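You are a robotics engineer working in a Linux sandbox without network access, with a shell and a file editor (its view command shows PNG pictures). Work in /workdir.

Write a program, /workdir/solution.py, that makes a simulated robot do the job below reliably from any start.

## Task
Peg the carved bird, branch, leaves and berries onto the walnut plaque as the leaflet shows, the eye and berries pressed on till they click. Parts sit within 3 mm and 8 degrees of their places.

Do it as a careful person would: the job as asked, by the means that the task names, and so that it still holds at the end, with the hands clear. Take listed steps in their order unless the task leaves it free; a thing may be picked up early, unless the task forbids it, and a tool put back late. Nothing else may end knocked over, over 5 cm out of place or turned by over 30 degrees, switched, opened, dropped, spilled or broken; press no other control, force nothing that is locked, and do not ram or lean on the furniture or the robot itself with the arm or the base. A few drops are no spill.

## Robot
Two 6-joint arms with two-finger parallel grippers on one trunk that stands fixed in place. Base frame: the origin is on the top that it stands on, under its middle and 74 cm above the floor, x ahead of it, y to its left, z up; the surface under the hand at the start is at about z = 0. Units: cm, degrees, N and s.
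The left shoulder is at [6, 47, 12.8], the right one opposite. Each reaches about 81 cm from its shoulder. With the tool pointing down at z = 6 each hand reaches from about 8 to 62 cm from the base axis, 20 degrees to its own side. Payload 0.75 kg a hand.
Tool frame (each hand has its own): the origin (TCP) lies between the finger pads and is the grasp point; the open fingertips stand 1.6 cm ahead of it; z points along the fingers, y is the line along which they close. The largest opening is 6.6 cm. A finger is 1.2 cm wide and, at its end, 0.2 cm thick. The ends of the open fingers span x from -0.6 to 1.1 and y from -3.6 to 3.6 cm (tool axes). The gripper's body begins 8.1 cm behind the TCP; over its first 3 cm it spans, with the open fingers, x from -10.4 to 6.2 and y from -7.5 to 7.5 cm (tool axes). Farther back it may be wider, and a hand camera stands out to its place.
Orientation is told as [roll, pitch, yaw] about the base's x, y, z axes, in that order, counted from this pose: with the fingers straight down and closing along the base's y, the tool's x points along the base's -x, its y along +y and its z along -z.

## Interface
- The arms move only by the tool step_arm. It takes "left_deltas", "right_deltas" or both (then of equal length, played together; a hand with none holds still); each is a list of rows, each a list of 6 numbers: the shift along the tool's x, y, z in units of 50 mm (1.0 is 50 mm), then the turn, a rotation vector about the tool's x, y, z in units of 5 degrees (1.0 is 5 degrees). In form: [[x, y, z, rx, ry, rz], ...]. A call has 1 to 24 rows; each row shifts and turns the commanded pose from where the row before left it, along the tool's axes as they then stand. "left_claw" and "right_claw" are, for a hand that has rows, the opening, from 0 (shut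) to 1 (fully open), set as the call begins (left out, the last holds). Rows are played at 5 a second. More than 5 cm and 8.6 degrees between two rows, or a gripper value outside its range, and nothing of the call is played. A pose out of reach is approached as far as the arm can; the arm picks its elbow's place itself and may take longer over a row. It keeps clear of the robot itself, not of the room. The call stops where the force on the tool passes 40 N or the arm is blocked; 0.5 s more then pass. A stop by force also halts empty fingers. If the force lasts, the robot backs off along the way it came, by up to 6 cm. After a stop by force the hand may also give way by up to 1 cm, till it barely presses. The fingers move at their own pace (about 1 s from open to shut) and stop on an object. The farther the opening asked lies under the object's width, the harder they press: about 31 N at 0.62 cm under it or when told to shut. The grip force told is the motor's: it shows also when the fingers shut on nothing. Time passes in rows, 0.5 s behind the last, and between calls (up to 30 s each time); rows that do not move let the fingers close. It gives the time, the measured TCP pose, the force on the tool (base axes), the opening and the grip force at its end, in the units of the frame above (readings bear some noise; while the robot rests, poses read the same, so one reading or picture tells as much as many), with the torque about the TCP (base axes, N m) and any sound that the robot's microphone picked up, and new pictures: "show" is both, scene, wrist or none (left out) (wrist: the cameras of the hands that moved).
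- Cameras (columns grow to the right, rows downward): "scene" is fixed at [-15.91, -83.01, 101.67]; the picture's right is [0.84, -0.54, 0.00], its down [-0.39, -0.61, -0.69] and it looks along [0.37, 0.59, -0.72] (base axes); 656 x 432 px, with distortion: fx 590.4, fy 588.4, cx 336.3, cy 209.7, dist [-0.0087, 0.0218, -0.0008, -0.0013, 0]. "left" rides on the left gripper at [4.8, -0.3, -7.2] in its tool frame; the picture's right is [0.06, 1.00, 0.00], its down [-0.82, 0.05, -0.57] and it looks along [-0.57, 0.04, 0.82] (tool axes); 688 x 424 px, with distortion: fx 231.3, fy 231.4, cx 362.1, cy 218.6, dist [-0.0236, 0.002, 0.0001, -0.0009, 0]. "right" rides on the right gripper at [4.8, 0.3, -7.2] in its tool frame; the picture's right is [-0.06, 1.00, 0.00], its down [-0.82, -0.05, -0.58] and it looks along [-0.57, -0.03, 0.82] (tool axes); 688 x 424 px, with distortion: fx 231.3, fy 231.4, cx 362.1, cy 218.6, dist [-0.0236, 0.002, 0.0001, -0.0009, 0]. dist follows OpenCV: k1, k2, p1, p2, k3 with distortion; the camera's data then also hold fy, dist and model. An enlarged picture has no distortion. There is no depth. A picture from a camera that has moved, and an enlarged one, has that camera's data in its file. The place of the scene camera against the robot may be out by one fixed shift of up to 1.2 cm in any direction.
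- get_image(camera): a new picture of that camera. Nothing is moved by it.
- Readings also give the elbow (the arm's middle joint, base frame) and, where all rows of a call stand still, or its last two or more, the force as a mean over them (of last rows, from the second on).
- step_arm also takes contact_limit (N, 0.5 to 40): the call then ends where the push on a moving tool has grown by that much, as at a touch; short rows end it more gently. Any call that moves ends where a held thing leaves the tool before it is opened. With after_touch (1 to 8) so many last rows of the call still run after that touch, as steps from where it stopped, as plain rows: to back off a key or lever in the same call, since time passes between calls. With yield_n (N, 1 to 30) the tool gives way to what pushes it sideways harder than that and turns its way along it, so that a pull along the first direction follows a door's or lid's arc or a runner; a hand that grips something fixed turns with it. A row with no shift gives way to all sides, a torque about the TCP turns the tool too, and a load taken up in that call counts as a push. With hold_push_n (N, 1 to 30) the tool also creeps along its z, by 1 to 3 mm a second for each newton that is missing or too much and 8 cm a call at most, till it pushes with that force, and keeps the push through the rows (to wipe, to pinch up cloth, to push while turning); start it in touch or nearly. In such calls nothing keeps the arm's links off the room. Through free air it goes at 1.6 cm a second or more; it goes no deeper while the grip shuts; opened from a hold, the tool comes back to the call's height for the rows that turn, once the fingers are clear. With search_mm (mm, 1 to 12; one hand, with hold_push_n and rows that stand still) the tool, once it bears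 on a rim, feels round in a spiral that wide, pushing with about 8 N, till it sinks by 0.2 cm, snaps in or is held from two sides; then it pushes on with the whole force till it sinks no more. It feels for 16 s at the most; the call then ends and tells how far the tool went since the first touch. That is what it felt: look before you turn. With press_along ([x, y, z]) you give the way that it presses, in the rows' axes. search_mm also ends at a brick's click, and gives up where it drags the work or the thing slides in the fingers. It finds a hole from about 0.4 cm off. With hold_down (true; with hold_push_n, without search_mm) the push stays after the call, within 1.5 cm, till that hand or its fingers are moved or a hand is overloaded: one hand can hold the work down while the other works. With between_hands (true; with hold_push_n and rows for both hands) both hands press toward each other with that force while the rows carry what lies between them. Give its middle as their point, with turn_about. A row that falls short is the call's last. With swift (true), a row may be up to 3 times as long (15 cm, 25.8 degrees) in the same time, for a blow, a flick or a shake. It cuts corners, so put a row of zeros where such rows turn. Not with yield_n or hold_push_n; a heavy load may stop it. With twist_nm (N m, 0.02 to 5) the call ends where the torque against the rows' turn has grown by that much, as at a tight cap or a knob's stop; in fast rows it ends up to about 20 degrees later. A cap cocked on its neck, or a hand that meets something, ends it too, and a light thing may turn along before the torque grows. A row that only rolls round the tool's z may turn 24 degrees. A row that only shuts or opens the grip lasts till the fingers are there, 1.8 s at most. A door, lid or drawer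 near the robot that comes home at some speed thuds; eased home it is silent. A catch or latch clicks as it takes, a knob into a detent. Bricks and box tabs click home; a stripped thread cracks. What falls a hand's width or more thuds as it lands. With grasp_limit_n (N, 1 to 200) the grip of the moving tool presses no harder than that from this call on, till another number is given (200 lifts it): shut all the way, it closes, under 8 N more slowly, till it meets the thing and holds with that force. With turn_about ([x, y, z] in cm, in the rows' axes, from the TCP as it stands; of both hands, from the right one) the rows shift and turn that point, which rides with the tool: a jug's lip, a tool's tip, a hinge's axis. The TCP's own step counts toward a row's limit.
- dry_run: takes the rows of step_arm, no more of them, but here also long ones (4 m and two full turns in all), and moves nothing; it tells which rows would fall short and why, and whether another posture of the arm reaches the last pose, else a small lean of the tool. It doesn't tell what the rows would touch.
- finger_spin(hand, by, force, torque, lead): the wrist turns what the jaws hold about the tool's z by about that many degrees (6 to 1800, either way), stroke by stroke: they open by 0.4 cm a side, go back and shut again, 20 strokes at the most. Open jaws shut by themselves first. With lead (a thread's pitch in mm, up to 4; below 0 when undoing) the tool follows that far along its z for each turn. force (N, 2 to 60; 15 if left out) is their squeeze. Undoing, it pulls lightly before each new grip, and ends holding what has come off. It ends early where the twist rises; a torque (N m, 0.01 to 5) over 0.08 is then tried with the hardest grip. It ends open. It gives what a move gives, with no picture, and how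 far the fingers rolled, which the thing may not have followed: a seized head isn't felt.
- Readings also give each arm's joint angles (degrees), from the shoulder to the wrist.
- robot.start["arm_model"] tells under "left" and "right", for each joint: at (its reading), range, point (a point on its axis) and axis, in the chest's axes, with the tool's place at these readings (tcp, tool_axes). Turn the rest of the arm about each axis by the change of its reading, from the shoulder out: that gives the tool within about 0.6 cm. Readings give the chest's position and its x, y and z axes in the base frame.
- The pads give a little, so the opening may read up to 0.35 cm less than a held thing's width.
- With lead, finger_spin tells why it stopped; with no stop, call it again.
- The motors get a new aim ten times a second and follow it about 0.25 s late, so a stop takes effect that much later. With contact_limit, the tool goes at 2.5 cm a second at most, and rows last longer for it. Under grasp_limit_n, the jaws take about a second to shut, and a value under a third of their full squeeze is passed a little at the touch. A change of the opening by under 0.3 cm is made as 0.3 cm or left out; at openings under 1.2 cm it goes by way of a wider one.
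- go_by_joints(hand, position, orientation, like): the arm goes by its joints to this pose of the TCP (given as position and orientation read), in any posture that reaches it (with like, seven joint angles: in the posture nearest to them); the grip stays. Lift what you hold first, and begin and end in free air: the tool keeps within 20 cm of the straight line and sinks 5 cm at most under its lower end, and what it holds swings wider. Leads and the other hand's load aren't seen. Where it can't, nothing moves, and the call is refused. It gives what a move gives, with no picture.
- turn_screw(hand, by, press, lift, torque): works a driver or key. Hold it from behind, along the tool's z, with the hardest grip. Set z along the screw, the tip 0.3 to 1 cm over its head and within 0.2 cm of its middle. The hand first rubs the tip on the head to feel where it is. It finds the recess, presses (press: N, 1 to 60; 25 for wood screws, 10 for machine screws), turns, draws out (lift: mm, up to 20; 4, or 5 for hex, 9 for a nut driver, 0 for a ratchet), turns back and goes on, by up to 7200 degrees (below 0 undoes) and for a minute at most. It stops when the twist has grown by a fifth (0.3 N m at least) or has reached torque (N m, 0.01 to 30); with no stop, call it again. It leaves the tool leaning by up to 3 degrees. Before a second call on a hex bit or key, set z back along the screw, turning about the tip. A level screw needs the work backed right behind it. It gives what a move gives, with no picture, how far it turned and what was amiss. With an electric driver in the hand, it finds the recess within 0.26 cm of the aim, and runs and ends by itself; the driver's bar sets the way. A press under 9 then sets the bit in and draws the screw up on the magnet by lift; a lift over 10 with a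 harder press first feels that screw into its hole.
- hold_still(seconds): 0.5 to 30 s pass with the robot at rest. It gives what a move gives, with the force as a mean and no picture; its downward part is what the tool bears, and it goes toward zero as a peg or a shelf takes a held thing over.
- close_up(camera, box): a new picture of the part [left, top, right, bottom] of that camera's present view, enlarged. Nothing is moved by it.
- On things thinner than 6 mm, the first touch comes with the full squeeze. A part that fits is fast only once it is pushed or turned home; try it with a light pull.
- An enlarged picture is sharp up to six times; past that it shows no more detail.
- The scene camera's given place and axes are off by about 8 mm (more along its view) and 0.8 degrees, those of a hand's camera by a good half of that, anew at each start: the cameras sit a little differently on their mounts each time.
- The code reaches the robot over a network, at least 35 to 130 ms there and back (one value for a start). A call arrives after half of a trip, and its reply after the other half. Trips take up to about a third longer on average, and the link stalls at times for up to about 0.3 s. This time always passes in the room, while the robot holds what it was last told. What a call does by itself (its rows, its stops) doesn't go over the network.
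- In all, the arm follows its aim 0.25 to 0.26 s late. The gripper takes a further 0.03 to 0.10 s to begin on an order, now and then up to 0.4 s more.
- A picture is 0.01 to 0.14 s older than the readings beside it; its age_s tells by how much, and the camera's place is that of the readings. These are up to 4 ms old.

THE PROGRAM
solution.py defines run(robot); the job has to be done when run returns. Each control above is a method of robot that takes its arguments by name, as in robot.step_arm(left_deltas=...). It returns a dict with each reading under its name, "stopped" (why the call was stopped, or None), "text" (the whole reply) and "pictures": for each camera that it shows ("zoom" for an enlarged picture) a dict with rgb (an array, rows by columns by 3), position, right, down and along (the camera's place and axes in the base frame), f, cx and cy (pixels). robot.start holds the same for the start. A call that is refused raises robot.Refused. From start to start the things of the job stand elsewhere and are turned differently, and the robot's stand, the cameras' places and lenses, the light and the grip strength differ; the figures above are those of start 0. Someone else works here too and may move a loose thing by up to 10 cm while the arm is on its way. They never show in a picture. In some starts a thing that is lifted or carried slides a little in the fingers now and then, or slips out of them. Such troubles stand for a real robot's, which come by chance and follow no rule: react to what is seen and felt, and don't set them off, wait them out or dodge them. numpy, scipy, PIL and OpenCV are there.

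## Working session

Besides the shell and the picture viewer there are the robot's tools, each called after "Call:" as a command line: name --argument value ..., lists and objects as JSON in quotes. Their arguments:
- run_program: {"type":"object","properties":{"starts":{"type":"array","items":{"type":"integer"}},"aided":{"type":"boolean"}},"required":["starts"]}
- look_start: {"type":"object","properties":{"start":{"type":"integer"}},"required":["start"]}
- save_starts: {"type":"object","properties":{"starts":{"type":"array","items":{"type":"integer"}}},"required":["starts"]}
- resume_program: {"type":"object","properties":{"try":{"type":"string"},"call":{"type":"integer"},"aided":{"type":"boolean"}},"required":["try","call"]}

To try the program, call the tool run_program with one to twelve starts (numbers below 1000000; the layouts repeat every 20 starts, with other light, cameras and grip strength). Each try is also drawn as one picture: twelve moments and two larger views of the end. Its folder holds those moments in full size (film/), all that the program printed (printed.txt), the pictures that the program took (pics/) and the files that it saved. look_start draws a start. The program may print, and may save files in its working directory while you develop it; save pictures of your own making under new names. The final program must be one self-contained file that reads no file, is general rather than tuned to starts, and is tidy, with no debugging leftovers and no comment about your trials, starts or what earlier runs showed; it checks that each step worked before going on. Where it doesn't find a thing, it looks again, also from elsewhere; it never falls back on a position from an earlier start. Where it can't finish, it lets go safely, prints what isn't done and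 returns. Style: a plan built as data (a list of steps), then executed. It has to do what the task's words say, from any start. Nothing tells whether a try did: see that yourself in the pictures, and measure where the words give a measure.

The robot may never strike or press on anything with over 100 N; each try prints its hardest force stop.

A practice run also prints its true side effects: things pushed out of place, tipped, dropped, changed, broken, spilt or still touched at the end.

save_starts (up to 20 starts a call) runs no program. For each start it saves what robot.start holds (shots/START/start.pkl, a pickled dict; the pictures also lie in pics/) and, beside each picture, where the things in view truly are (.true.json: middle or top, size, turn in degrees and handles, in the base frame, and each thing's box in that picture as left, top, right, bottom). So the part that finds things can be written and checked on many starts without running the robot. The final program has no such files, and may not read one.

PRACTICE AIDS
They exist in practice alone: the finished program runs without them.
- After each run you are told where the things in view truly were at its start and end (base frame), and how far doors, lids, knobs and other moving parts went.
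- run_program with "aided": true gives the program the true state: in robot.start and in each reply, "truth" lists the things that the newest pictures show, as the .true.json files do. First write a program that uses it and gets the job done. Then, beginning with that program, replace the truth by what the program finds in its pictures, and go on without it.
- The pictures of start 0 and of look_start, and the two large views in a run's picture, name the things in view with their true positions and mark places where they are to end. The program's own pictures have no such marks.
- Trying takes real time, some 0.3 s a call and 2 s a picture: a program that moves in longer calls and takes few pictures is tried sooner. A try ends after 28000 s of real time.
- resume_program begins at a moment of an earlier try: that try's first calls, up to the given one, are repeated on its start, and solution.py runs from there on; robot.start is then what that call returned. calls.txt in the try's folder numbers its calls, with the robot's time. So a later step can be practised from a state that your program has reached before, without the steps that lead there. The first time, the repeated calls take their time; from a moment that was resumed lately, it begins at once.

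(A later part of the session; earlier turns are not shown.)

Call:
run_program --starts '[3,14,17,16,1,8]'

```text
start 3: the program ran to its end; ended at 0 s after 1 calls; force stops 0; side effects: none; picture: runs/032_start3/film.png
truly, at the start (base frame, cm): carved branch middle [47.3, -1.5, 2.0], turned -110.0 degrees; carved bird body middle [16.0, 19.7, 1.8], turned 101.0 degrees; carved tail middle [20.7, 31.5, 2.0], turned 124.0 degrees; carved wing middle [47.9, 26.5, 1.9], turned 162.0 degrees; carved leaf middle [17.5, -8.1, 0.8], turned 64.0 degrees; carved leaf middle [16.6, -20.9, 0.8], turned -66.0 degrees; carved leaf middle [26.1, -17.2, 2.0], turned -85.0 degrees; carved leaf middle [17.2, -26.8, 0.8], turned -169.0 degrees; carved leaf middle [38.8, -20.3, 2.0], turned 43.0 degrees; eye bead middle [51.1, 13.7, 1.7], turned 39.0 degrees; wooden berry middle [43.5, -15.4, 2.0], turned -32.0 degrees; wooden berry middle [37.5, -26.0, 2.0], turned -139.0 degrees; wooden berry middle [38.5, -30.2, 2.0], turned -113.0 degrees; walnut plaque middle [32.7, 0.0, 2.6], turned -90.0 degrees; bird plaque project board middle [36.2, 0.0, 1.0], turned -90.0 degrees; duster middle [28.5, -44.2, 1.9], its own corners [[37.2, -44.5, 0.1], [25.9, -50.6, 0.1], [28.7, -39.4, 0.1], [34.9, -42.9, 3.6]], 17% lying open
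truly, at the end (base frame, cm): carved branch middle [47.3, -1.5, 2.0], turned -110.0 degrees; carved bird body middle [16.0, 19.7, 1.8], turned 101.0 degrees; carved tail middle [20.7, 31.5, 2.0], turned 124.0 degrees; carved wing middle [47.9, 26.5, 1.9], turned 162.0 degrees; carved leaf middle [17.5, -8.1, 0.8], turned 64.0 degrees; carved leaf middle [16.6, -20.9, 0.8], turned -66.0 degrees; carved leaf middle [26.1, -17.2, 2.0], turned -85.0 degrees; carved leaf middle [17.2, -26.8, 0.8], turned -169.0 degrees; carved leaf middle [38.8, -20.3, 2.0], turned 43.0 degrees; eye bead middle [51.1, 13.7, 1.7], turned 39.0 degrees; wooden berry middle [43.5, -15.4, 2.0], turned -32.0 degrees; wooden berry middle [37.5, -26.0, 2.0], turned -139.0 degrees; wooden berry middle [38.5, -30.2, 2.0], turned -113.0 degrees; walnut plaque middle [32.7, 0.0, 2.6], turned -90.0 degrees; bird plaque project board middle [36.2, 0.0, 1.0], turned -90.0 degrees; duster middle [28.5, -44.2, 1.9], its own corners [[37.2, -44.5, 0.1], [25.9, -50.6, 0.1], [28.7, -39.4, 0.1], [34.9, -42.9, 3.6]], 17% lying open
Stopped: a pose is out of reach.
Not done: branch, tail, body, wing, eye, leaf 1, leaf 2, leaf 3, leaf 4, leaf 5, berry 1, berry 2, berry 3.

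start 14: the program ran to its end; ended at 0 s after 1 calls; force stops 0; side effects: none; picture: runs/032_start14/film.png
truly, at the start (base frame, cm): carved branch middle [48.0, 4.9, 2.0], turned 101.0 degrees; carved bird body middle [16.1, 6.6, 1.2], turned -166.0 degrees; carved tail middle [25.2, 32.7, 2.0], turned -82.0 degrees; carved wing middle [43.3, 28.3, 1.9], turned -54.0 degrees; carved leaf middle [29.5, -20.6, 2.0], turned -114.0 degrees; carved leaf middle [19.1, -32.1, 1.4], turned -62.0 degrees; carved leaf middle [17.3, -20.3, 0.8], turned 4.0 degrees; carved leaf middle [17.0, -13.0, 0.8], turned 83.0 degrees; carved leaf middle [48.6, -12.8, 2.0], turned -102.0 degrees; eye bead middle [46.8, 20.3, 1.7], turned -7.0 degrees; wooden berry middle [37.2, -18.0, 2.0], turned -102.0 degrees; wooden berry middle [37.6, -25.4, 2.0], turned -21.0 degrees; wooden berry middle [53.2, -29.5, 0.8], turned 119.0 degrees; walnut plaque middle [32.7, 0.0, 2.6], turned -90.0 degrees; bird plaque project board middle [36.2, 0.0, 1.0], turned -90.0 degrees; duster middle [28.5, -44.2, 1.9], its own corners [[37.2, -44.5, 0.1], [25.9, -50.6, 0.1], [28.7, -39.4, 0.1], [35.0, -42.8, 3.6]], 17% lying open
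truly, at the end (base frame, cm): carved branch middle [48.0, 4.9, 2.0], turned 101.0 degrees; carved bird body middle [16.1, 6.6, 1.2], turned -166.0 degrees; carved tail middle [25.2, 32.7, 2.0], turned -82.0 degrees; carved wing middle [43.3, 28.3, 1.9], turned -54.0 degrees; carved leaf middle [29.5, -20.6, 2.0], turned -114.0 degrees; carved leaf middle [19.1, -32.1, 1.4], turned -62.0 degrees; carved leaf middle [17.3, -20.3, 0.8], turned 4.0 degrees; carved leaf middle [17.0, -13.0, 0.8], turned 83.0 degrees; carved leaf middle [48.6, -12.8, 2.0], turned -102.0 degrees; eye bead middle [46.8, 20.3, 1.7], turned -7.0 degrees; wooden berry middle [37.2, -18.0, 2.0], turned -102.0 degrees; wooden berry middle [37.6, -25.4, 2.0], turned -21.0 degrees; wooden berry middle [53.2, -29.5, 0.8], turned 119.0 degrees; walnut plaque middle [32.7, 0.0, 2.6], turned -90.0 degrees; bird plaque project board middle [36.2, 0.0, 1.0], turned -90.0 degrees; duster middle [28.5, -44.2, 1.9], its own corners [[37.2, -44.5, 0.1], [25.9, -50.6, 0.1], [28.7, -39.4, 0.1], [35.0, -42.8, 3.6]], 17% lying open
Stopped: a pose is out of reach.
Not done: branch, tail, body, wing, eye, leaf 1, leaf 2, leaf 3, leaf 4, leaf 5, berry 1, berry 2, berry 3.

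start 17: the program ran to its end; ended at 0 s after 1 calls; force stops 0; side effects: none; picture: runs/032_start17/film.png
truly, at the start (base frame, cm): carved branch middle [49.9, 0.3, 2.0], turned 92.0 degrees; carved bird body middle [25.3, 22.5, 2.4], turned 86.0 degrees; carved tail middle [29.1, 35.3, 2.0], turned 175.0 degrees; carved wing middle [44.7, 26.2, 1.9], turned -75.0 degrees; carved leaf middle [31.5, -17.3, 2.0], turned -72.0 degrees; carved leaf middle [19.3, -33.0, 1.6], turned 9.0 degrees; carved leaf middle [15.6, -16.6, 0.8], turned 65.0 degrees; carved leaf middle [17.3, -23.1, 0.8], turned -72.0 degrees; carved leaf middle [37.7, -20.5, 2.0], turned -85.0 degrees; eye bead middle [49.8, -9.6, 1.7], turned 66.0 degrees; wooden berry middle [42.1, -16.4, 2.0], turned 146.0 degrees; wooden berry middle [41.7, -27.8, 2.0], turned 19.0 degrees; wooden berry middle [49.7, -33.7, 2.0], turned 42.0 degrees; walnut plaque middle [32.7, 0.0, 2.6], turned -90.0 degrees; bird plaque project board middle [36.2, 0.0, 1.0], turned -90.0 degrees; leaflet middle [63.7, 1.4, 13.3], turned -89.0 degrees
truly, at the end (base frame, cm): carved branch middle [49.9, 0.3, 2.0], turned 92.0 degrees; carved bird body middle [25.3, 22.5, 2.4], turned 86.0 degrees; carved tail middle [29.1, 35.3, 2.0], turned 175.0 degrees; carved wing middle [44.7, 26.2, 1.9], turned -75.0 degrees; carved leaf middle [31.5, -17.3, 2.0], turned -72.0 degrees; carved leaf middle [19.3, -33.0, 1.6], turned 9.0 degrees; carved leaf middle [15.6, -16.6, 0.8], turned 65.0 degrees; carved leaf middle [17.3, -23.1, 0.8], turned -72.0 degrees; carved leaf middle [37.7, -20.5, 2.0], turned -85.0 degrees; eye bead middle [49.8, -9.6, 1.7], turned 66.0 degrees; wooden berry middle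 [42.1, -16.4, 2.0], turned 146.0 degrees; wooden berry middle [41.7, -27.8, 2.0], turned 19.0 degrees; wooden berry middle [49.7, -33.7, 2.0], turned 42.0 degrees; walnut plaque middle [32.7, 0.0, 2.6], turned -90.0 degrees; bird plaque project board middle [36.2, 0.0, 1.0], turned -90.0 degrees; leaflet middle [63.7, 1.4, 13.3], turned -89.0 degrees
Stopped: a pose is out of reach.
Not done: branch, tail, body, wing, eye, leaf 1, leaf 2, leaf 3, leaf 4, leaf 5, berry 1, berry 2, berry 3.

start 16: the program ran to its end; ended at 0 s after 1 calls; force stops 0; side effects: none; picture: runs/032_start16/film.png
truly, at the start (base frame, cm): carved branch middle [47.4, 1.0, 2.0], turned -98.0 degrees; carved bird body middle [15.9, 14.0, 1.8], turned -127.0 degrees; carved tail middle [24.9, 29.8, 2.0], turned -179.0 degrees; carved wing middle [43.4, 34.1, 1.9], turned 47.0 degrees; carved leaf middle [25.9, -28.2, 2.0], turned -174.0 degrees; carved leaf middle [17.2, -32.6, 0.8], turned -91.0 degrees; carved leaf middle [17.4, -8.8, 1.1], turned 130.0 degrees; carved leaf middle [18.4, -21.4, 1.2], turned 90.0 degrees; carved leaf middle [38.2, -17.4, 2.0], turned 87.0 degrees; eye bead middle [45.7, 17.3, 1.7], turned -13.0 degrees; wooden berry middle [46.8, -20.1, 2.0], turned -49.0 degrees; wooden berry middle [42.2, -34.6, 2.0], turned -80.0 degrees; walnut plaque middle [32.7, 0.0, 2.6], turned -90.0 degrees; bird plaque project board middle [36.2, 0.0, 1.0], turned -90.0 degrees; duster middle [28.5, -44.2, 1.9], its own corners [[37.2, -44.5, 0.1], [25.9, -50.6, 0.1], [28.7, -39.4, 0.1], [34.9, -42.9, 3.6]], 17% lying open; leaflet middle [63.9, -1.4, 13.3], turned -89.0 degrees
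truly, at the end (base frame, cm): carved branch middle [47.4, 1.0, 2.0], turned -98.0 degrees; carved bird body middle [15.9, 14.0, 1.8], turned -127.0 degrees; carved tail middle [24.9, 29.8, 2.0], turned -179.0 degrees; carved wing middle [43.4, 34.1, 1.9], turned 47.0 degrees; carved leaf middle [25.9, -28.2, 2.0], turned -174.0 degrees; carved leaf middle [17.2, -32.6, 0.8], turned -91.0 degrees; carved leaf middle [17.4, -8.8, 1.1], turned 130.0 degrees; carved leaf middle [18.4, -21.4, 1.2], turned 90.0 degrees; carved leaf middle [38.2, -17.4, 2.0], turned 87.0 degrees; eye bead middle [45.7, 17.3, 1.7], turned -13.0 degrees; wooden berry middle [46.8, -20.1, 2.0], turned -49.0 degrees; wooden berry middle [42.2, -34.6, 2.0], turned -80.0 degrees; walnut plaque middle [32.7, 0.0, 2.6], turned -90.0 degrees; bird plaque project board middle [36.2, 0.0, 1.0], turned -90.0 degrees; duster middle [28.5, -44.2, 1.9], its own corners [[37.2, -44.5, 0.1], [25.9, -50.6, 0.1], [28.7, -39.4, 0.1], [34.9, -42.9, 3.6]], 17% lying open; leaflet middle [63.9, -1.4, 13.3], turned -89.0 degrees
Stopped: a pose is out of reach.
Not done: branch, tail, body, wing, eye, leaf 1, leaf 2, leaf 3, leaf 4, leaf 5, berry 1, berry 2, berry 3.

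start 1: the program ran to its end; ended at 0 s after 1 calls; force stops 0; side effects: none; picture: runs/032_start1/film.png
truly, at the start (base frame, cm): carved branch middle [49.1, 5.8, 2.0], turned 74.0 degrees; carved bird body middle [18.9, 21.7, 2.1], turned -76.0 degrees; carved tail middle [29.1, 37.1, 1.4], turned -112.0 degrees; carved wing middle [36.6, 33.0, 1.9], turned 22.0 degrees; carved leaf middle [20.5, -21.4, 2.0], turned 156.0 degrees; carved leaf middle [16.4, -29.8, 0.8], turned -53.0 degrees; carved leaf middle [17.2, -12.3, 0.8], turned 163.0 degrees; carved leaf middle [30.5, -27.5, 2.0], turned -5.0 degrees; carved leaf middle [47.2, -11.8, 2.0], turned 100.0 degrees; eye bead middle [40.6, 18.3, 1.7], turned -22.0 degrees; wooden berry middle [42.6, -16.4, 2.0], turned 37.0 degrees; wooden berry middle [41.4, -25.6, 2.0], turned 25.0 degrees; wooden berry middle [37.9, -29.9, 2.0], turned 108.0 degrees; walnut plaque middle [32.7, 0.0, 2.6], turned -90.0 degrees; bird plaque project board middle [36.2, 0.0, 1.0], turned -90.0 degrees; leaflet middle [63.5, 0.0, 13.3], turned -90.0 degrees
truly, at the end (base frame, cm): carved branch middle [49.1, 5.8, 2.0], turned 74.0 degrees; carved bird body middle [18.9, 21.7, 2.1], turned -76.0 degrees; carved tail middle [29.1, 37.1, 1.4], turned -112.0 degrees; carved wing middle [36.6, 33.0, 1.9], turned 22.0 degrees; carved leaf middle [20.5, -21.4, 2.0], turned 156.0 degrees; carved leaf middle [16.4, -29.8, 0.8], turned -53.0 degrees; carved leaf middle [17.2, -12.3, 0.8], turned 163.0 degrees; carved leaf middle [30.5, -27.5, 2.0], turned -5.0 degrees; carved leaf middle [47.2, -11.8, 2.0], turned 100.0 degrees; eye bead middle [40.6, 18.3, 1.7], turned -22.0 degrees; wooden berry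 middle [42.6, -16.4, 2.0], turned 37.0 degrees; wooden berry middle [41.4, -25.6, 2.0], turned 25.0 degrees; wooden berry middle [37.9, -29.9, 2.0], turned 108.0 degrees; walnut plaque middle [32.7, 0.0, 2.6], turned -90.0 degrees; bird plaque project board middle [36.2, 0.0, 1.0], turned -90.0 degrees; leaflet middle [63.5, 0.0, 13.3], turned -90.0 degrees
Stopped: a pose is out of reach.
Not done: branch, tail, body, wing, eye, leaf 1, leaf 2, leaf 3, leaf 4, leaf 5, berry 1, berry 2, berry 3.

start 8: the program ran to its end; ended at 0 s after 1 calls; force stops 0; side effects: none; picture: runs/032_start8/film.png
truly, at the start (base frame, cm): carved branch middle [48.9, -3.4, 2.0], turned -82.0 degrees; carved bird body middle [22.2, 22.8, 2.4], turned -17.0 degrees; carved tail middle [30.1, 37.0, 1.7], turned -20.0 degrees; carved wing middle [42.1, 35.3, 1.9], turned -152.0 degrees; carved leaf middle [15.4, -28.8, 0.8], turned -64.0 degrees; carved leaf middle [25.4, -32.2, 2.0], turned 13.0 degrees; carved leaf middle [22.9, -18.0, 2.0], turned -155.0 degrees; carved leaf middle [34.4, -17.0, 2.0], turned -85.0 degrees; eye bead middle [44.8, 19.6, 1.7], turned -90.0 degrees; wooden berry middle [42.7, -19.8, 2.0], turned -135.0 degrees; wooden berry middle [54.1, -32.0, 0.8], turned -91.0 degrees; wooden berry middle [32.8, -26.3, 2.0], turned 155.0 degrees; walnut plaque middle [32.7, 0.0, 2.6], turned -90.0 degrees; bird plaque project board middle [36.2, 0.0, 1.0], turned -90.0 degrees; leaflet middle [63.6, -5.8, 13.3], turned -90.0 degrees; duster middle [28.5, -44.2, 1.9], its own corners [[37.2, -44.5, 0.1], [25.9, -50.6, 0.1], [28.7, -39.4, 0.1], [34.9, -42.8, 3.6]], 17% lying open
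truly, at the end (base frame, cm): carved branch middle [48.9, -3.4, 2.0], turned -82.0 degrees; carved bird body middle [22.2, 22.8, 2.4], turned -17.0 degrees; carved tail middle [30.1, 37.0, 1.7], turned -20.0 degrees; carved wing middle [42.1, 35.3, 1.9], turned -152.0 degrees; carved leaf middle [15.4, -28.8, 0.8], turned -64.0 degrees; carved leaf middle [25.4, -32.2, 2.0], turned 13.0 degrees; carved leaf middle [22.9, -18.0, 2.0], turned -155.0 degrees; carved leaf middle [34.4, -17.0, 2.0], turned -85.0 degrees; eye bead middle [44.8, 19.6, 1.7], turned -90.0 degrees; wooden berry middle [42.7, -19.8, 2.0], turned -135.0 degrees; wooden berry middle [54.1, -32.0, 0.8], turned -91.0 degrees; wooden berry middle [32.8, -26.3, 2.0], turned 155.0 degrees; walnut plaque middle [32.7, 0.0, 2.6], turned -90.0 degrees; bird plaque project board middle [36.2, 0.0, 1.0], turned -90.0 degrees; leaflet middle [63.6, -5.8, 13.3], turned -90.0 degrees; duster middle [28.5, -44.2, 1.9], its own corners [[37.2, -44.5, 0.1], [25.9, -50.6, 0.1], [28.7, -39.4, 0.1], [34.9, -42.8, 3.6]], 17% lying open
Stopped: a pose is out of reach.
Not done: branch, tail, body, wing, eye, leaf 1, leaf 2, leaf 3, leaf 4, leaf 5, berry 1, berry 2, berry 3.
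```

```bash
cd /workdir && cat src/50_arm.py src/55_servo.py src/60_calibration.py
```

```text
# -------------------------------------------------------------------------------------- the arms

JOINTS = [0, 1, 3, 4, 5, 6]
SIDE_BOUND = 57.0    # beyond this y stand a wall and other people's things


class Chain:
    """Forward and inverse kinematics of an arm, as its motors read it."""

    def __init__(self, start, side):
        model, chest = start["arm_model"][side], [0, 0, start["chest position"][2]]
        self.zero = np.radians(model["at"])[JOINTS]
        self.limits = np.radians(model["range"])[JOINTS]
        self.points = np.array(model["point"])[JOINTS] + chest
        self.axes = unit(np.array(model["axis"])[JOINTS])
        self.tool = pose(Rotation.from_matrix(np.transpose(model["tool_axes"])).as_matrix(), np.add(model["tcp"], chest))
        self.upright = self.frames(np.zeros(6))

    def frames(self, q):
        """The tool's pose, and each joint's axis and a point on it."""
        R, p, axes, points = np.eye(3), np.zeros(3), [], []
        for axis, point, angle in zip(self.axes, self.points, q - self.zero):
            axes.append(R @ axis)
            points.append(R @ point + p)
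            R = R @ turn(axis * angle)
            p = points[-1] - R @ point
        return pose(R, p) @ self.tool, np.array(axes), np.array(points)

    def forward(self, q):
        return self.frames(q)[0]

    def jacobian(self, q):
        T, axes, points = self.frames(q)
        return T, np.r_[np.cross(axes, T[:3, 3] - points).T, axes.T]

    def inverse(self, goal, q):
        """The joints next to q that give this pose, or None."""
        q = np.array(q, float)
        for _ in range(30):
            T, J = self.jacobian(q)
            error = np.r_[goal[:3, 3] - T[:3, 3], turn_vector(goal[:3, :3] @ T[:3, :3].T)]
            if abs(error).max() < 1e-5:
                return q
            step = np.linalg.solve(J.T @ J + 1e-6 * np.eye(6), J.T @ error)
            q += step / max(1, abs(step).max() / 0.5)
        return None

    def solve(self, goal):
        """The joints for this pose with the elbow up, in closed form; None where it is out of easy reach."""
        tool, axes, (_, shoulder, elbow, _, wrist, _) = self.upright
        upper, lower = np.linalg.norm(elbow - shoulder), np.linalg.norm(wrist - elbow)
        x, y, z = goal[:3, 3] - goal[:3, 2] * (tool[2, 3] - wrist[2]) - shoulder
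        span = np.sqrt(x * x + y * y + z * z)
        if not 0.3 < span / (upper + lower) < 0.985:
            return None
        waist, slope = np.arctan2(y, x), np.arccos(z / span)
        first = slope - np.arccos((upper ** 2 + span ** 2 - lower ** 2) / (2 * upper * span))
        first -= np.arcsin((elbow[0] - shoulder[0]) / upper)
        second = slope + np.arccos((lower ** 2 + span ** 2 - upper ** 2) / (2 * lower * span))
        R = (turn([0, 0, waist]) @ turn([0, second, 0])).T @ goal[:3, :3]
        q = np.array([waist, first, second - first, np.arctan2(R[1, 2], R[0, 2]), np.arccos(R[2, 2]),
                      np.arctan2(R[2, 1], -R[2, 0])]) * np.sign(axes.sum(1))
        inside = (q > self.limits[:, 0] + 8 * DEG) & (q < self.limits[:, 1] - 8 * DEG)
        outward = abs(shoulder[1] + upper * np.sin(first) * np.sin(waist))
        return q if inside.all() and q[4] > 12 * DEG and outward < SIDE_BOUND - 5.5 and first > -24 * DEG else None


def read_tool(reply, side):
    rotation = Rotation.from_euler("xyz", reply[side + "_orientation"], degrees=True).as_matrix()
    return pose(rotation @ np.diag([-1.0, 1, -1]), reply[side + "_position"])


# How far each joint's aim lies from its angle while it turns down and while it turns up.
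LAG = np.radians([[-0.17, -1.7, -0.5, -0.25, -0.2, -0.25], [0.17, 0.35, 0.5, 0.25, 0.3, 0.25]])
# The torque, in N cm, that each joint gives for a radian between its aim and its angle.
STIFFNESS = np.array([4300, 26500, 22700, 1040, 3700, 1040])
STILL = [0.0] * 6
ROW_UNITS = np.repeat([5, 5 * DEG], 3)
WIDEST = 6.6
HARDEST_PUSH = 31


def approach(tool):
    """The steepest way up that slides along the pads."""
    return unit(UP - tool[2, 1] * tool[:3, 1])


class Arm:
    """One arm with its camera.  Poses are true ones: the readings corrected by self.errors."""

    def __init__(self, robot, side):
        self.robot, self.side, self.sign = robot, side, 1 if side == "left" else -1
        self.chain = Chain(robot.start, side)
        self.lens = robot.start["pictures"][side]
        self.mount = inv(read_tool(robot.start, side)) @ View(self.lens).read
        self.fingers = inv(self.mount)
        self.errors = np.zeros(15)
        self.mat = MAT_TONE
        self.clicks = 0
        self.note(robot.start)
        self.aim = self.q + LAG.mean(0)

    def note(self, reply):
        angles = np.radians(reply[self.side + "_joint angles"])[JOINTS]
        q = self.chain.inverse(read_tool(reply, self.side), angles)
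        self.q = angles if q is None else q
        self.opening = reply[self.side + "_gripper_width"]
        self.force = np.array(reply[self.side + "_contact_force"])
        self.listen(reply)
        self.reply = reply  #DEV
        odd(self, reply)  #DEV

    def listen(self, reply):
        """Count the catches that have taken, less those that have come out again."""
        for line in reply["text"].splitlines():
            if line.startswith("heard"):
                self.clicks += line.count("snap") + line.count("click") - line.count("pop")

    def camera_at(self, q, errors):
        return shift(*errors[6:9]) @ self.chain.forward(q + errors[:6]) @ self.mount @ from_twist(errors[9:])

    def tool_at(self, q):
        return self.camera_at(q, self.errors) @ self.fingers

    @property
    def tool(self):
        return self.tool_at(self.q)

    @property
    def camera(self):
        return self.camera_at(self.q, self.errors)

    def reading_for(self, tool):
        """The pose that the robot reads when the tool is truly at this one."""
        return shift(*-self.errors[6:9]) @ tool @ inv(self.mount @ from_twist(self.errors[9:]) @ self.fingers)

    def joints_for(self, tool):
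        """The joint readings that bring the tool to this pose, or None where it is out of easy reach."""
        q = self.chain.solve(self.reading_for(tool))
        return None if q is None else q - self.errors[:6]

    def rows_between(self, start, end, stride):
        """Rows for step_arm that lead the aim from these joint angles to those, each joint at an even pace."""
        count = 1
        while True:
            poses = [self.chain.forward(aim) for aim in np.linspace(start, end, count + 1)]
            steps = np.array([twist(inv(a) @ b) for a, b in zip(poses, poses[1:])])
            excess = (np.linalg.norm(steps.reshape(-1, 2, 3), axis=2) / [stride, 8 * DEG]).max()
            if excess <= 1:
                return (steps / ROW_UNITS).tolist()
            count = int(count * excess) + 1

    def play(self, aims, stride=4.0):
        """Lead the motors' aim through these joint angles."""
        rows = [row for a, b in zip([self.aim, *aims], aims) for row in self.rows_between(a, b, stride)]
        rows += [STILL] * (len(rows) > 1)
        for first in range(0, len(rows), 24):
            reply = self.robot.step_arm(**{self.side + "_deltas": rows[first:first + 24]})
            self.note(reply)
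            if reply["stopped"] or "out of reach" in reply["text"]:
                self.aim = self.q
                raise Setback("the arm was stopped")
        self.aim = aims[-1]

    def travel(self, path, stride=4.0):
        """Go through these joint angles, aiming beyond each by what the joints' friction holds back."""
        self.play([q + np.where(end > start, LAG[1], LAG[0])
                   for start, end in zip([self.q, *path], path) for q in (start, end)], stride)

    def go(self, tool, stride=4.0):
        """Go straight to a pose; one that is close by need not be within easy reach."""
        q = self.joints_for(tool)
        if q is None:
            q = self.chain.inverse(self.reading_for(tool), self.q)
            if q is None or abs(q - self.q).max() > 25 * DEG:
                raise Setback("a pose is out of reach")
            q -= self.errors[:6]
        self.travel([q], stride)

    def nudge(self, offset, rotation=(0, 0, 0)):
        """Shift and turn the aim a little, in the base's axes."""
        T = self.chain.forward(self.aim)
        aim = self.chain.inverse(pose(turn(rotation) @ T[:3, :3], T[:3, 3] + offset), self.aim)
        if aim is None:
            raise Setback("a pose is out of reach")
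        self.play([aim], 1.0)

    def miss(self, goal, point, down=0.0):
        """How far a point of the tool is from the line on which the fingers come down to goal."""
        error = apply(goal, point) - apply(self.tool, point)
        way = approach(goal)
        return error[:2] + way[:2] / way[2] * max(0.0, -error[2] - down)

    def steer(self, goal, point, down, slack=0.0):
        """One short step that lowers the aim and draws a point of the tool to within slack of its line."""
        error = self.miss(goal, point, down)
        error *= max(0.0, 1 - slack / (np.linalg.norm(error) + 1e-9))
        askew = turn_vector(goal[:3, :3] @ self.tool[:3, :3].T)
        trace(self, 'steer', apply(goal, point) - apply(self.tool, point), goal)  #DEV
        self.nudge([*np.clip(0.7 * error, -0.4, 0.4), -down], 0.5 * askew * (np.linalg.norm(askew) > 1.2 * DEG))

    def centre(self, goal, point, tolerance):
        """Bring a point of the tool straight over its place."""
        for _ in range(10):
            if np.linalg.norm(self.miss(goal, point)) < tolerance:
                break
            self.steer(goal, point, 0)

    def height_over(self, goal, point):
        return (apply(self.tool, point) - apply(goal, point))[2]

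    def lower(self, goal, point, until, push, slack=0.0):
        """Go down until the point is so high over its place, or the hand pushes so hard; gives the height left."""
        free, clicks = np.clip(self.force[2], 4, 8), self.clicks
        for _ in range(40):
            before = self.height_over(goal, point)
            if before < until + 0.08 or self.force[2] > free + push or self.clicks > clicks:
                break
            self.steer(goal, point, np.clip(0.4 * (before - until), 0.18, 0.25 if slack else 0.6), slack)
            if before - self.height_over(goal, point) > 0.08:
                free = np.clip(self.force[2], 2, 8)
        return self.height_over(goal, point)

    def bear_down(self, point, forces):
        """Press with a point of the tool, force after force, until a catch takes.

        Each joint gives just its torque for the force, so the hand yields sideways and does not cock the part.
        """
        clicks, lag = self.clicks, np.where(np.arange(6) == 1, LAG[1], LAG.mean(0))
        for force in forces:
            _, axes, points = self.chain.frames(self.q + self.errors[:6])
            torques = np.cross(axes, apply(self.tool, point) - self.errors[6:9] - points) @ force
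            self.play([self.q + lag + torques / STIFFNESS], 1.0)
            log('  bear', force, np.round(apply(self.tool, point), 2), self.force, self.clicks - clicks)  #DEV
            if self.clicks > clicks or self.force[2] > HARDEST_PUSH:
                break

    def ease(self):
        """Take back most of the push, without moving and without pulling."""
        self.play([0.35 * self.aim + 0.65 * (self.q + LAG.mean(0))], 1.0)

    def set_opening(self, opening, squeeze=None):
        """Open or shut the fingers; a squeeze that is given holds from now on."""
        order = {self.side + "_deltas": [STILL], self.side + "_claw": float(np.clip(opening / WIDEST, 0, 1))}
        self.note(self.robot.step_arm(**order, **{"grasp_limit_n": squeeze} if squeeze else {}))

    def look(self, points=None, margin=0.0):
        """An enlarged picture of the part of the view that holds these points."""
        camera = self.camera
        height, width = self.lens["rgb"].shape[:2]
        box = np.array([60, 0, width - 28, height - 64])
        if points is not None:
            X = apply(inv(camera), points)
            depth = np.maximum(X[:, 2:], 1)
            pixels = X[:, :2] / depth * self.lens["f"] + [self.lens["cx"], self.lens["cy"]]
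            spare = margin * self.lens["f"] / depth
            size = np.array([width, height])
            low, high = np.clip((pixels - spare).min(0), 0, size), np.clip((pixels + spare).max(0), 0, size)
            half = size / 2 * np.clip(((high - low) / size).max(), 1 / 6, 1)
            middle = np.clip((low + high) / 2, half, size - half)
            box = np.r_[middle - half, middle + half]
        reply = self.robot.close_up(camera=self.side, box=np.rint(box).astype(int).tolist())
        self.listen(reply)
        view = View(reply["pictures"]["zoom"])
        view.camera, view.mat = camera, self.mat
        view.hidden = finger_mask(view, self.fingers, self.opening)
        keep(self, view, reply)  #DEV
        return view


# ------------------------------------------------------------------------------------ calibration

# Spread of an arm's errors: six joint offsets, the shift of its foot, the twist of its camera's mount.
ERROR_SPREAD = np.r_[np.radians([0.5, 0.2, 0.2, 2, 2, 3]), 0.5, 0.2, 0.1, 0.3, 0.35, 0.6, np.radians([0.25] * 3)]
# Hand poses for looking at the plaque: shift from its middle, yaw and pitch, for the left hand.
PLAQUE_LOOKS = [(0, 3, 12, 0, 0), (0, 4, 9, -90, 0), (0, 4, 9, -170, 0), (-4, 8, 9, -60, -30), (-3, 10, 7, -70, 25),
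                (-2, 6, 9, 70, 15), (-3, 3, 9, -10, -25)]


def adjust(arms, plaque, sightings):
    """Fit the arms' errors and the plaque's place to the sightings; gives the plaque's pose."""
    def residuals(x):
        place = flat_pose(x[0], x[1], PLAQUE_TOP, x[2])
        errors = dict(zip(arms, x[3:].reshape(-1, 15) * ERROR_SPREAD))
        return np.concatenate([x[3:]] + [
            whiten @ twist(inv(arm.camera_at(q, errors[arm]) @ seen) @ place) for arm, q, seen, whiten in sightings])

    start = np.concatenate([[*plaque[:2, 3], yaw_of(plaque)]] + [arm.errors / ERROR_SPREAD for arm in arms])
    x = least_squares(residuals, start, loss="soft_l1", f_scale=3, max_nfev=15).x
    for arm, errors in zip(arms, x[3:].reshape(-1, 15)):
        arm.errors = errors * ERROR_SPREAD
    return flat_pose(x[0], x[1], PLAQUE_TOP, x[2])


def sight_plaque(arm, around, span, yaws):
    """The plaque's pose in the camera's frame and its information, or None."""
    view = arm.look()
    _, rough = search_plaque(view, around, span, yaws)
    seen, information, share = fit_plaque(view, inv(view.camera) @ rough, pose_weight(2, 6 * DEG))
    return (seen, information) if share > 0.5 else None


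def find_fingers(arm):
    """Find out where the fingers stand before the camera."""
    tips = np.concatenate(finger_outlines(FINGER, arm.opening))
    fingers, share = fit_fingers(arm.look(apply(arm.tool, tips), 0.8), arm.fingers, arm.opening)
    log('fingers', share, twist(inv(arm.fingers) @ fingers))  #DEV
    if share > 0.5:
        arm.fingers = fingers


def rest_pose(arm):
    return hand_pose([26, 38 * arm.sign, 22])


def calibrate(arms):
    """Find the plaque, and learn from views of it how far each arm's readings are off."""
    for arm in arms:
        find_fingers(arm)
        arm.go(rest_pose(arm))
    plaque, sightings = None, []
    for arm in arms:
        for x, y, z, yaw, pitch in PLAQUE_LOOKS:
            middle = np.array([32, 0, PLAQUE_TOP]) if plaque is None else plaque[:3, 3]
            arm.go(hand_pose(middle + [x, y * arm.sign, z], yaw * arm.sign * DEG, pitch * DEG))
            if plaque is None:
                sighting = sight_plaque(arm, middle[:2], 26, np.radians(np.arange(0, 360, 3)))
            else:
                sighting = sight_plaque(arm, middle[:2], 18, yaw_of(plaque) + np.radians(np.arange(-12, 13, 2)))
            if sighting:
                seen, information = sighting
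                spread = np.linalg.inv(information) + np.linalg.inv(pose_weight(0.03, 0.1 * DEG))
                sightings.append((arm, arm.q, seen, np.linalg.inv(np.linalg.cholesky(spread))))
                plaque = adjust(arms, arm.camera @ seen if plaque is None else plaque, sightings)
        arm.go(rest_pose(arm))
        if sum(sighting[0] is arm for sighting in sightings) < 4:
            raise Failure("the plaque was not seen")
    for arm,q,seen,w in sightings*VERBOSE: print(arm.side,np.round(twist(inv(arm.camera_at(q,arm.errors)@seen)@plaque)/np.repeat([1,DEG],3),2))  #DEV
    if VERBOSE: print(np.round(plaque[:2,3],2),yaw_of(plaque)/DEG,[np.round(a.errors/ERROR_SPREAD,1) for a in arms])  #DEV
    return plaque
```

```bash
cd /workdir && cat src/80_worker.py src/70_bench.py
```

```text
# ------------------------------------------------------------------------- moving and looking

# Where the camera looks to find the parts, for the left hand: x, y in the plaque's frame, distance and hand yaw.
SURVEYS = [
    [(-6, 15, 25, 0)] + [(-21, y, 29, 0) for y in (18, 6.5, -4.5, -15.5)],
    [(x, y, 24, 0) for x, ys in ((-8, (-13, -1, 10, 17)), (-36, (21, 9, -3, -14))) for y in ys],
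    [(x, y, 26, -60) for x, ys in ((-30, (-14, 2, 18)), (-17, (16, 0, -16)), (-4, (-12, 2, 15))) for y in ys],
]


class Worker:
    """Both arms at the bench.  One works at a time while the other rests."""

    def __init__(self, arms, bench):
        self.arms, self.bench = arms, bench
        self.busy, self.hold = None, None

    @property
    def clicks(self):
        return sum(arm.clicks for arm in self.arms)

    def use(self, arm):
        if self.busy not in (None, arm):
            self.fly(self.busy, rest_pose(self.busy))
        self.busy = arm

    def fly(self, arm, goal, load=(), without=None):
        """Go up, across and down to a pose, no higher than is needed to stay clear; load rides with the tool."""
        heights = self.bench.heights(without)
        points, needs = hand_hull(arm.opening)
        hull = np.r_[points, np.reshape(load, (-1, 3))], np.r_[needs, np.zeros(len(load))]
        end = arm.joints_for(goal)
        if end is None:
            raise Setback("a pose is out of reach")
        routes = []
        for level, back in product((0, 8, 10.5, 14, 20, 26), (0, 5, 10, 16)):
            ends = [shift(0, 0, max(0, level - T[2, 3])) @ T for T in (arm.tool, goal)]
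            inward = [shift(*back * unit([20 - T[0, 3], 30 * arm.sign - T[1, 3], 0])) @ T for T in ends]
            path = [arm.joints_for(T) for T in (ends[0], *inward, ends[1])]
            path = [arm.q if path[0] is None else path[0], *(q for q in path[1:] if q is not None), end]
            across = path[:-1] if len(path) > 2 and ends[1][2, 3] > goal[2, 3] else path
            room = min(room_below(heights, arm.tool_at(q), hull) for a, b in zip(across, across[1:])
                       for q in np.linspace(a, b, 2 + int(abs(a - b).max() / (3 * DEG))))
            routes.append((min(room, 1.5), -len(routes), path))
            if room >= 1.5:
                break
        room, _, path = max(routes)
        if room < 1.5: log('tight route', room)  #DEV
        arm.travel([q for before, q in zip([arm.q, *path], path) if abs(q - before).max() > 0.3 * DEG] or [end])

    def face(self, arm, target, distance, yaw=None):
        """Bring the camera over a point, with the fingers beside the line of sight."""
        heights, hull, options = self.bench.heights(), hand_hull(WIDEST), []
        for turned, pitch in product(np.radians(np.arange(-180, 180, 15)), np.radians([10, 0, -10, -20, -30])):
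            tool = hand_pose((0, 0, 0), turned, pitch)
            sight = tool[:3, :3] @ unit([-0.15, 0, 1])
            tool[:3, 3] = target - distance * sight - (tool @ inv(arm.fingers))[:3, 3]
            q = arm.joints_for(tool)
            if q is not None and room_below(heights, tool, hull) > 2:
                swing = abs(q[5] - arm.q[5]) / (120 * DEG) if yaw is None else abs(wrap(turned - yaw)) / (10 * DEG)
                options.append(((np.arccos(-sight[2]) / (14 * DEG)) ** 2 + swing, len(options), tool))
        if options:
            self.use(arm)
            self.fly(arm, min(options)[2])
        return bool(options)

    def look(self, arm, points=None, margin=0.0):
        """A picture, with the mat's tone measured in it where the mat is in view."""
        view = arm.look(points, margin)
        height, width = view.hidden.shape
        pixels = np.stack(np.meshgrid(np.arange(4, width, 8), np.arange(4, height, 8)), -1)
        local = apply(inv(self.bench.plaque), view.ground(pixels, MAT_TOP))
        tones = view.tones[4::8, 4::8][view.shows(pixels) & within(local, BOARD, -1) & ~within(local, PLAQUE, 1)]
        tones = tones[(abs(tones - MAT_TONE) < [0.1, 0.15, 0.8]).all(1)]
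        if len(tones) > 150:
            view.mat = arm.mat = np.median(tones, 0)
        view.s['mat'] = view.mat  #DEV
        return view

    def spot_parts(self, views, kinds, on_plaque):
        """What seem to be loose parts of these kinds in these views, the likeliest first."""
        bench, found, parts = self.bench, [], []
        for view in views:
            eye = view.camera[:2, 3]
            overhead = Overhead(view, eye - 27, eye + 27, MAT_TOP + 1.1, 6, bench.open_ground(on_plaque), bench.on_rim)
            for kind in set(kinds):
                for score, middle, rotation in overhead.spot(kind, 0, kinds.count(kind) + 1):
                    middle = view.toward(middle, bench.floor(view.toward(middle, PLAQUE_TOP)) + 1.1) - 0.3 * UP
                    found.append(Part(kind, pose(rotation, middle) @ shift(*-kind.shape.middle), score))
        for part in sorted(found, key=lambda part: -part.score):
            if part.score > 0.2 and not any(other.overlaps(part) and (other.kind is part.kind or other.score > 1.3 * part.score)
                                            for other in parts):
                parts.append(part)
        return parts

    def wide_look(self, arm, target, distance, yaw=None):
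        """The views, one or none, of the bench around this point."""
        if not self.face(arm, target, distance, yaw):
            return []
        return [self.look(arm, [target], 0.62 * distance)]

    def survey(self, sweep):
        """Look over the whole bench, and note where parts seem to lie."""
        TAG[0] = 'survey'  #DEV
        bench, views = self.bench, []
        for arm in sorted(self.arms, key=lambda arm: arm is not self.busy):
            for x, y, distance, yaw in SURVEYS[sweep]:
                target = apply(bench.plaque, [x * arm.sign, y, MAT_TOP - PLAQUE_TOP])
                views += self.wide_look(arm, target, distance, yaw * arm.sign * DEG)
        if not bench.loose and not bench.placed:
            bench.note_bystanders(views)
        bench.loose = self.spot_parts(views, [step.kind for step in PLAN if step.name not in bench.placed], sweep > 0)
        log('survey', sweep, np.round(bench.leaflet), len(bench.duster), '; '.join(f'{p.kind.name} {p.middle[0]:.0f},{p.middle[1]:.0f} {p.score:.2f}' for p in bench.loose))  #DEV

    def arms_for(self, point):
        return sorted(self.arms, key=lambda arm: -arm.sign * point[1] - 6 * (arm is self.busy))

    def search_around(self, kind, point):
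        """Look for a part that has gone from this point; what is new there is tried first."""
        TAG[0] = 'around'  #DEV
        views = next(filter(None, (self.wide_look(arm, point, 27) for arm in self.arms_for(point))), [])
        for part in self.spot_parts(views, [kind] * 3, True):
            if not any(other.kind is kind and other.overlaps(part) for other in self.bench.loose):
                part.urgent = part.score > 0.35
                self.bench.loose.append(part)
                log('around', where(kind, part.pose), part.score)  #DEV

    def inspect(self, part):
        """Look closely at what seems to be a part; tells whether it is one, and sets its pose."""
        TAG[0] = 'inspect'  #DEV
        bench, kind = self.bench, part.kind
        size, best = kind.shape.size[0], 0.6
        for distance, span in ((14, 1.5), (17, 3)):
            arm = next((arm for arm in self.arms_for(part.middle) if self.face(arm, part.middle, distance + 0.6 * size)), None)
            if arm is None:
                break
            view = self.look(arm, [part.middle], 0.5 * size + span)
            score, T = read_part(view, kind, part.pose, span, bench)
            log('inspect', score, where(kind, T))  #DEV
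            mark(view, kind, inv(view.camera) @ T); view.s['expected'] = part.pose  #DEV
            if score > best:
                best, part.pose, part.score = score, T, 1.0
            if not 0.25 < score < 0.8:
                break
            bench.unclear.append(Part(kind, T))
        bench.unclear = [other for other in bench.unclear if best <= 0.6 or not other.overlaps(part)]
        return best > 0.6

    def find(self, kind):
        """A loose part of this kind, freshly seen."""
        for sweep, least in ((None, 0.35), (0, 0.3), (1, 0.2), (2, 0.2)):
            if sweep is not None:
                self.survey(sweep)
            for _ in range(5):
                candidates = [part for part in self.bench.loose if part.kind is kind and part.score > least]
                if not candidates:
                    break
                part = max(candidates, key=lambda part: (part.urgent, part.score))
                if self.inspect(part):
                    return part
                self.bench.loose.remove(part)
                if sweep is None and part.score > 0.6:
                    self.search_around(kind, part.middle)
        raise Failure(f"no loose {kind.name} was found")

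    def track(self, arm, kind, T, steady, loose, covered=()):
        """See a part anew that should be at about this pose; gives its pose, a score and the view."""
        view = self.look(arm, apply(T, kind.shape.corners), 0.6)
        for other in covered:
            view.hidden |= grown(other.kind.shape.mask(view, inv(view.camera) @ other.pose), 3)
        seen, score = follow_part(view, kind, inv(view.camera) @ T, steady, loose)
        mark(view, kind, seen, inv(view.camera) @ T)  #DEV
        log('track', kind.name, score, tw(inv(T) @ view.camera @ seen))  #DEV
        return view.camera @ seen, score, view

    def locate_plaque(self, arm, hold=None):
        """The plaque's pose as this arm sees it from where it stands."""
        bench, view = self.bench, self.look(arm)
        if hold:
            view.hidden |= grown(hold.kind.shape.mask(view, arm.fingers @ hold.pose), 4)
        T, share = fit_assembly(view, inv(view.camera) @ bench.plaque, bench.placed)
        mark(view, 'plaque', T)  #DEV
        log('plaque', share, tw(inv(bench.plaque) @ view.camera @ T))  #DEV
        bench.plaque_lost = share < 0.4
        if bench.plaque_lost:
            raise Setback("the plaque was not seen")
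        plaque = view.camera @ T
        if np.linalg.norm(plaque[:2, 3] - bench.plaque[:2, 3]) > 0.2:
            bench.plaque = flat_pose(*plaque[:2, 3], PLAQUE_TOP, yaw_of(plaque))
        return plaque

    def find_plaque(self):
        """Find the plaque anew from well above, in case the board has moved."""
        TAG[0] = 'replaque'  #DEV
        bench = self.bench
        for arm, distance in product(self.arms_for(bench.plaque[:3, 3]), (22, 28)):
            if self.face(arm, bench.plaque[:3, 3], distance):
                view = self.look(arm)
                _, rough = search_plaque(view, bench.plaque[:2, 3], 26, yaw_of(bench.plaque) + np.radians(np.arange(-30, 31, 2)))
                for guess in (bench.plaque, flat_pose(*view.toward(rough[:3, 3], PLAQUE_TOP), yaw_of(rough))):
                    T, share = fit_assembly(view, inv(view.camera) @ guess, bench.placed)
                    log('find plaque', share, tw(inv(bench.plaque) @ view.camera @ T))  #DEV
                    if share > 0.45:
                        T = view.camera @ T
                        bench.plaque, bench.plaque_lost = flat_pose(*T[:2, 3], PLAQUE_TOP, yaw_of(T)), False
                        return
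        raise Failure("the plaque is not to be found")


# ------------------------------------------------------------------------------------- the bench

MAT_TOP = 1.2
# Boxes in the plaque's frame: least x, least y, most x, most y, and the height of the top above the table.
BOARD = (-36, -12.5, 36, 19.5, MAT_TOP)
CLAMPS = [(-4.5, -10.9, 4.5, 10.9, 2.0), (-14.4, -4.5, 14.4, 4.5, 2.0)]
PLAQUE = (-13, -9.5, 13, 9.5, PLAQUE_TOP)
LEAFLET_WIDTH, LEAFLET_HEIGHT, LEAFLET_FOOT, LEAFLET_LEAN = 42, 26.5, 21.2, 0.36
DUSTER_HEIGHT = 6.0
ROBOT_FEET = [((0, 0), 99, 8), ((6, 47), 15, 10), ((6, -47), 15, 10)]
MAP_ORIGIN, MAP_SCALE, MAP_SIZE = np.array([-20, -80]), 8, (160 * 8, 110 * 8)


def within(points, box, margin=0.0):
    return ((points[..., :2] > np.subtract(box[:2], margin)) & (points[..., :2] < np.add(box[2:4], margin))).all(-1)


@lru_cache(maxsize=None)
def hand_hull(*openings):
    """Points on the hand's hull in the tool's frame, each with the room that it needs below it."""
    def rim(low_x, high_x, low_y, high_y, z):
        return np.array([(low_x, low_y, z), (high_x, low_y, z), (high_x, high_y, z), (low_x, high_y, z)])

    def shell(rims, count):
        corners = np.concatenate([np.linspace(a, b, count) for a, b in zip(rims, rims[1:])])
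        return np.linspace(corners, np.roll(corners, 1, 1), 2, endpoint=False).reshape(-1, 3)

    finger = shell([rim(-0.15, 0.86, 0, 0.2, 1.655), rim(-0.9, 1.3, 0, 1.1, -0.5), rim(-2.7, 2.7, 0, 2.2, -4.5)], 5)
    finger = np.concatenate([finger + [0, opening / 2, 0] for opening in openings])
    points = np.concatenate([
        finger, finger * [1, -1, 1], shell([rim(-3.2, 3.2, -7.5, 7.5, z) for z in (-7, -10)], 2),
        shell([rim(4, 5.3, -1.2, 1.2, -6.8), rim(4, 6.2, -1.2, 1.2, -7.7)], 2),
        shell([rim(-9.9, 0, -2.8, 2.8, -9.4), rim(-11, 4, -2.8, 2.8, -11.8), rim(-4, 4, -4, 4, -22)], 3)])
    return points, 0.1 + 0.04 * (1.655 - points[:, 2])


@dataclass(eq=False)
class Part:
    kind: Kind
    pose: np.ndarray
    score: float = 1.0
    urgent: bool = False     # it has been handled or has strayed, so it comes before the others of its kind

    @property
    def middle(self):
        return apply(self.pose, self.kind.shape.middle)

    def overlaps(self, other):
        return np.hypot(*(self.middle - other.middle)[:2]) < 0.35 * (self.kind.shape.size[0] + other.kind.shape.size[0]) + 0.4


class Bench:
    """What is known of the plaque and of everything around it."""

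    def __init__(self, plaque):
        self.plaque, self.plaque_lost = plaque, False
        self.leaflet = (-28.0, 28.0)     # its two ends along the plaque's x
        self.duster = np.zeros((0, 2))
        self.loose = []
        self.unclear = []                # things that were seen but not made out
        self.tried = []                  # the tool's poses at which a part was to be taken
        self.placed = {}                 # step name -> Part, posed in the plaque's frame

    def place_of(self, step):
        """Where a step's part belongs, in the plaque's frame."""
        return self.placed[step.on].pose @ step.place if step.on else step.place

    def pegs(self, but=None):
        """The top of each peg that is still free, in the plaque's frame."""
        return [point for step in PLAN
                if step is not but and step.name not in self.placed and (not step.on or step.on in self.placed)
                for point in apply(self.place_of(step), lift(step.kind.holes, step.peg))]

    def floor(self, point):
        """The height of the surface that a part would lie on here."""
        local = apply(inv(self.plaque), point)
        if within(local, PLAQUE):
            return max(PLAQUE_TOP, height_at(height_map(self.placed_things()), point))
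        return MAT_TOP if within(local, BOARD) else 0.0

    def on_floor(self, kind, T):
        """A part's pose, raised onto what it lies on where it was seen a little lower."""
        corners = apply(T, kind.shape.corners)
        sunk = self.floor(corners[corners[:, 2].argmin()]) - corners[:, 2].min()
        return shift(0, 0, sunk * (0 < sunk < 0.6)) @ T

    def placed_things(self, but=None):
        return [footprint(part.kind, self.plaque @ part.pose, 0.2) for part in self.placed.values() if part.kind is not but]

    def open_ground(self, on_plaque):
        """A test for the points at which a loose part might lie."""
        taken = height_map(self.placed_things(but=BODY))

        def allowed(points):
            local = apply(inv(self.plaque), points)
            hidden = within(local, (self.leaflet[0], LEAFLET_FOOT + 0.5, self.leaflet[1], 99))
            clamped = np.any([within(local, clamp) for clamp in CLAMPS], 0)
            return np.where(within(local, PLAQUE) | clamped, on_plaque & (height_at(taken, points) == 0),
                            ~hidden & (np.hypot(points[..., 0], points[..., 1]) > 8))
        return allowed

    def on_rim(self, points):
        local = apply(inv(self.plaque), points)
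        return within(local, BOARD, 0.7) & ~within(local, BOARD, -0.9)

    def note_bystanders(self, views):
        """Find the leaflet by its white paper and the duster by its yellow."""
        def tones_at(view, points):
            X = apply(inv(view.camera), points)
            pixels = view.project(X)
            return sample(view.tones, pixels) - view.mat, view.shows(pixels) & (X[..., 2] > 1)

        along, up = np.meshgrid(np.arange(-36, 36, 0.25), np.arange(0.4, 3, 0.2))
        face = apply(self.plaque, np.dstack([along, LEAFLET_FOOT + 0.3 + LEAFLET_LEAN * up, up - PLAQUE_TOP]))
        ground = lift(np.dstack(np.meshgrid(np.arange(5, 65, 0.5), np.arange(-60, 60, 0.5))), 2.5)
        paper, yellow = np.zeros(along.shape[1]), np.zeros(ground.shape[:2], np.uint8)
        for view in views:
            tones, seen = tones_at(view, face)
            paper += (np.where(tones[..., 1] < 0, 1, -1) * seen).sum(0)
            tones, seen = tones_at(view, ground)
            yellow |= seen & (tones[..., 0] > 0.1) & (tones[..., 1] > 0.55)
        start = along[0, np.convolve(np.sign(paper), np.ones(4 * LEAFLET_WIDTH), "valid").argmax()]
        self.leaflet = (start - 0.3, start + LEAFLET_WIDTH + 0.3)
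        yellow = cv2.morphologyEx(cv2.morphologyEx(yellow, cv2.MORPH_CLOSE, np.ones((3, 3))), cv2.MORPH_OPEN, np.ones((5, 5)))
        self.duster = ground[::2, ::2][yellow[::2, ::2] > 0]

    def heights(self, without=None, covering=None):
        """A map of how high everything stands, but for one loose part and one step's pegs."""
        def corners(left, near, right, far):
            return apply(self.plaque, [(left, near, 0), (right, near, 0), (right, far, 0), (left, far, 0)])

        things = [(corners(*box[:4]), box[4], 0.15) for box in (BOARD, *CLAMPS, PLAQUE)]
        things += [([peg, peg], peg[2], 0.65) for peg in apply(self.plaque, np.reshape(self.pegs(covering), (-1, 3)))]
        things += [([spot, spot], DUSTER_HEIGHT, 0.8) for spot in self.duster]
        things += [([spot, spot], top, radius) for spot, top, radius in ROBOT_FEET]
        things += [([(-20, y), (90, y)], 99, 12) for y in (SIDE_BOUND + 12, -SIDE_BOUND - 12)]
        things += [(corners(self.leaflet[0], LEAFLET_FOOT + LEAFLET_LEAN * (z - 1), self.leaflet[1], 42), z, 0.8)
                   for z in np.arange(1, LEAFLET_HEIGHT + 2)]
        things += [footprint(part.kind, part.pose, 0.35) for part in self.loose if part is not without and part.score > 0.4]
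        return height_map(things + self.placed_things())


def footprint(kind, T, margin):
    points = apply(T, kind.shape.corners)
    outline = points[:len(points) // 3] if T[2, 2] > 0.95 and not kind.round else cv2.convexHull(
        points[:, :2].astype(np.float32))[:, 0]
    return outline, points[:, 2].max(), margin


def height_map(things):
    """A map from each thing's outline, its top and the margin to be kept around it."""
    grid = np.zeros(MAP_SIZE, np.float32)
    for outline, top, margin in sorted(things, key=lambda thing: thing[1]):
        cells = np.rint((np.asarray(outline)[:, :2] - MAP_ORIGIN) * MAP_SCALE).astype(np.int32)
        cv2.fillPoly(grid, [cells], float(top))
        cv2.polylines(grid, [cells], True, float(top), int(2 * margin * MAP_SCALE) + 1)
    return grid


def height_at(heights, points):
    cells = np.rint((points[..., :2] - MAP_ORIGIN) * MAP_SCALE).astype(int)
    return heights[np.clip(cells[..., 1], 0, MAP_SIZE[0] - 1), np.clip(cells[..., 0], 0, MAP_SIZE[1] - 1)]


def room_below(heights, tool, hull):
    """By how much the hand could sink at this pose; negative where it is too near to something."""
    points, needs = hull
    points = apply(tool, points)
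    return (points[:, 2] - needs - height_at(heights, points)).min()
```

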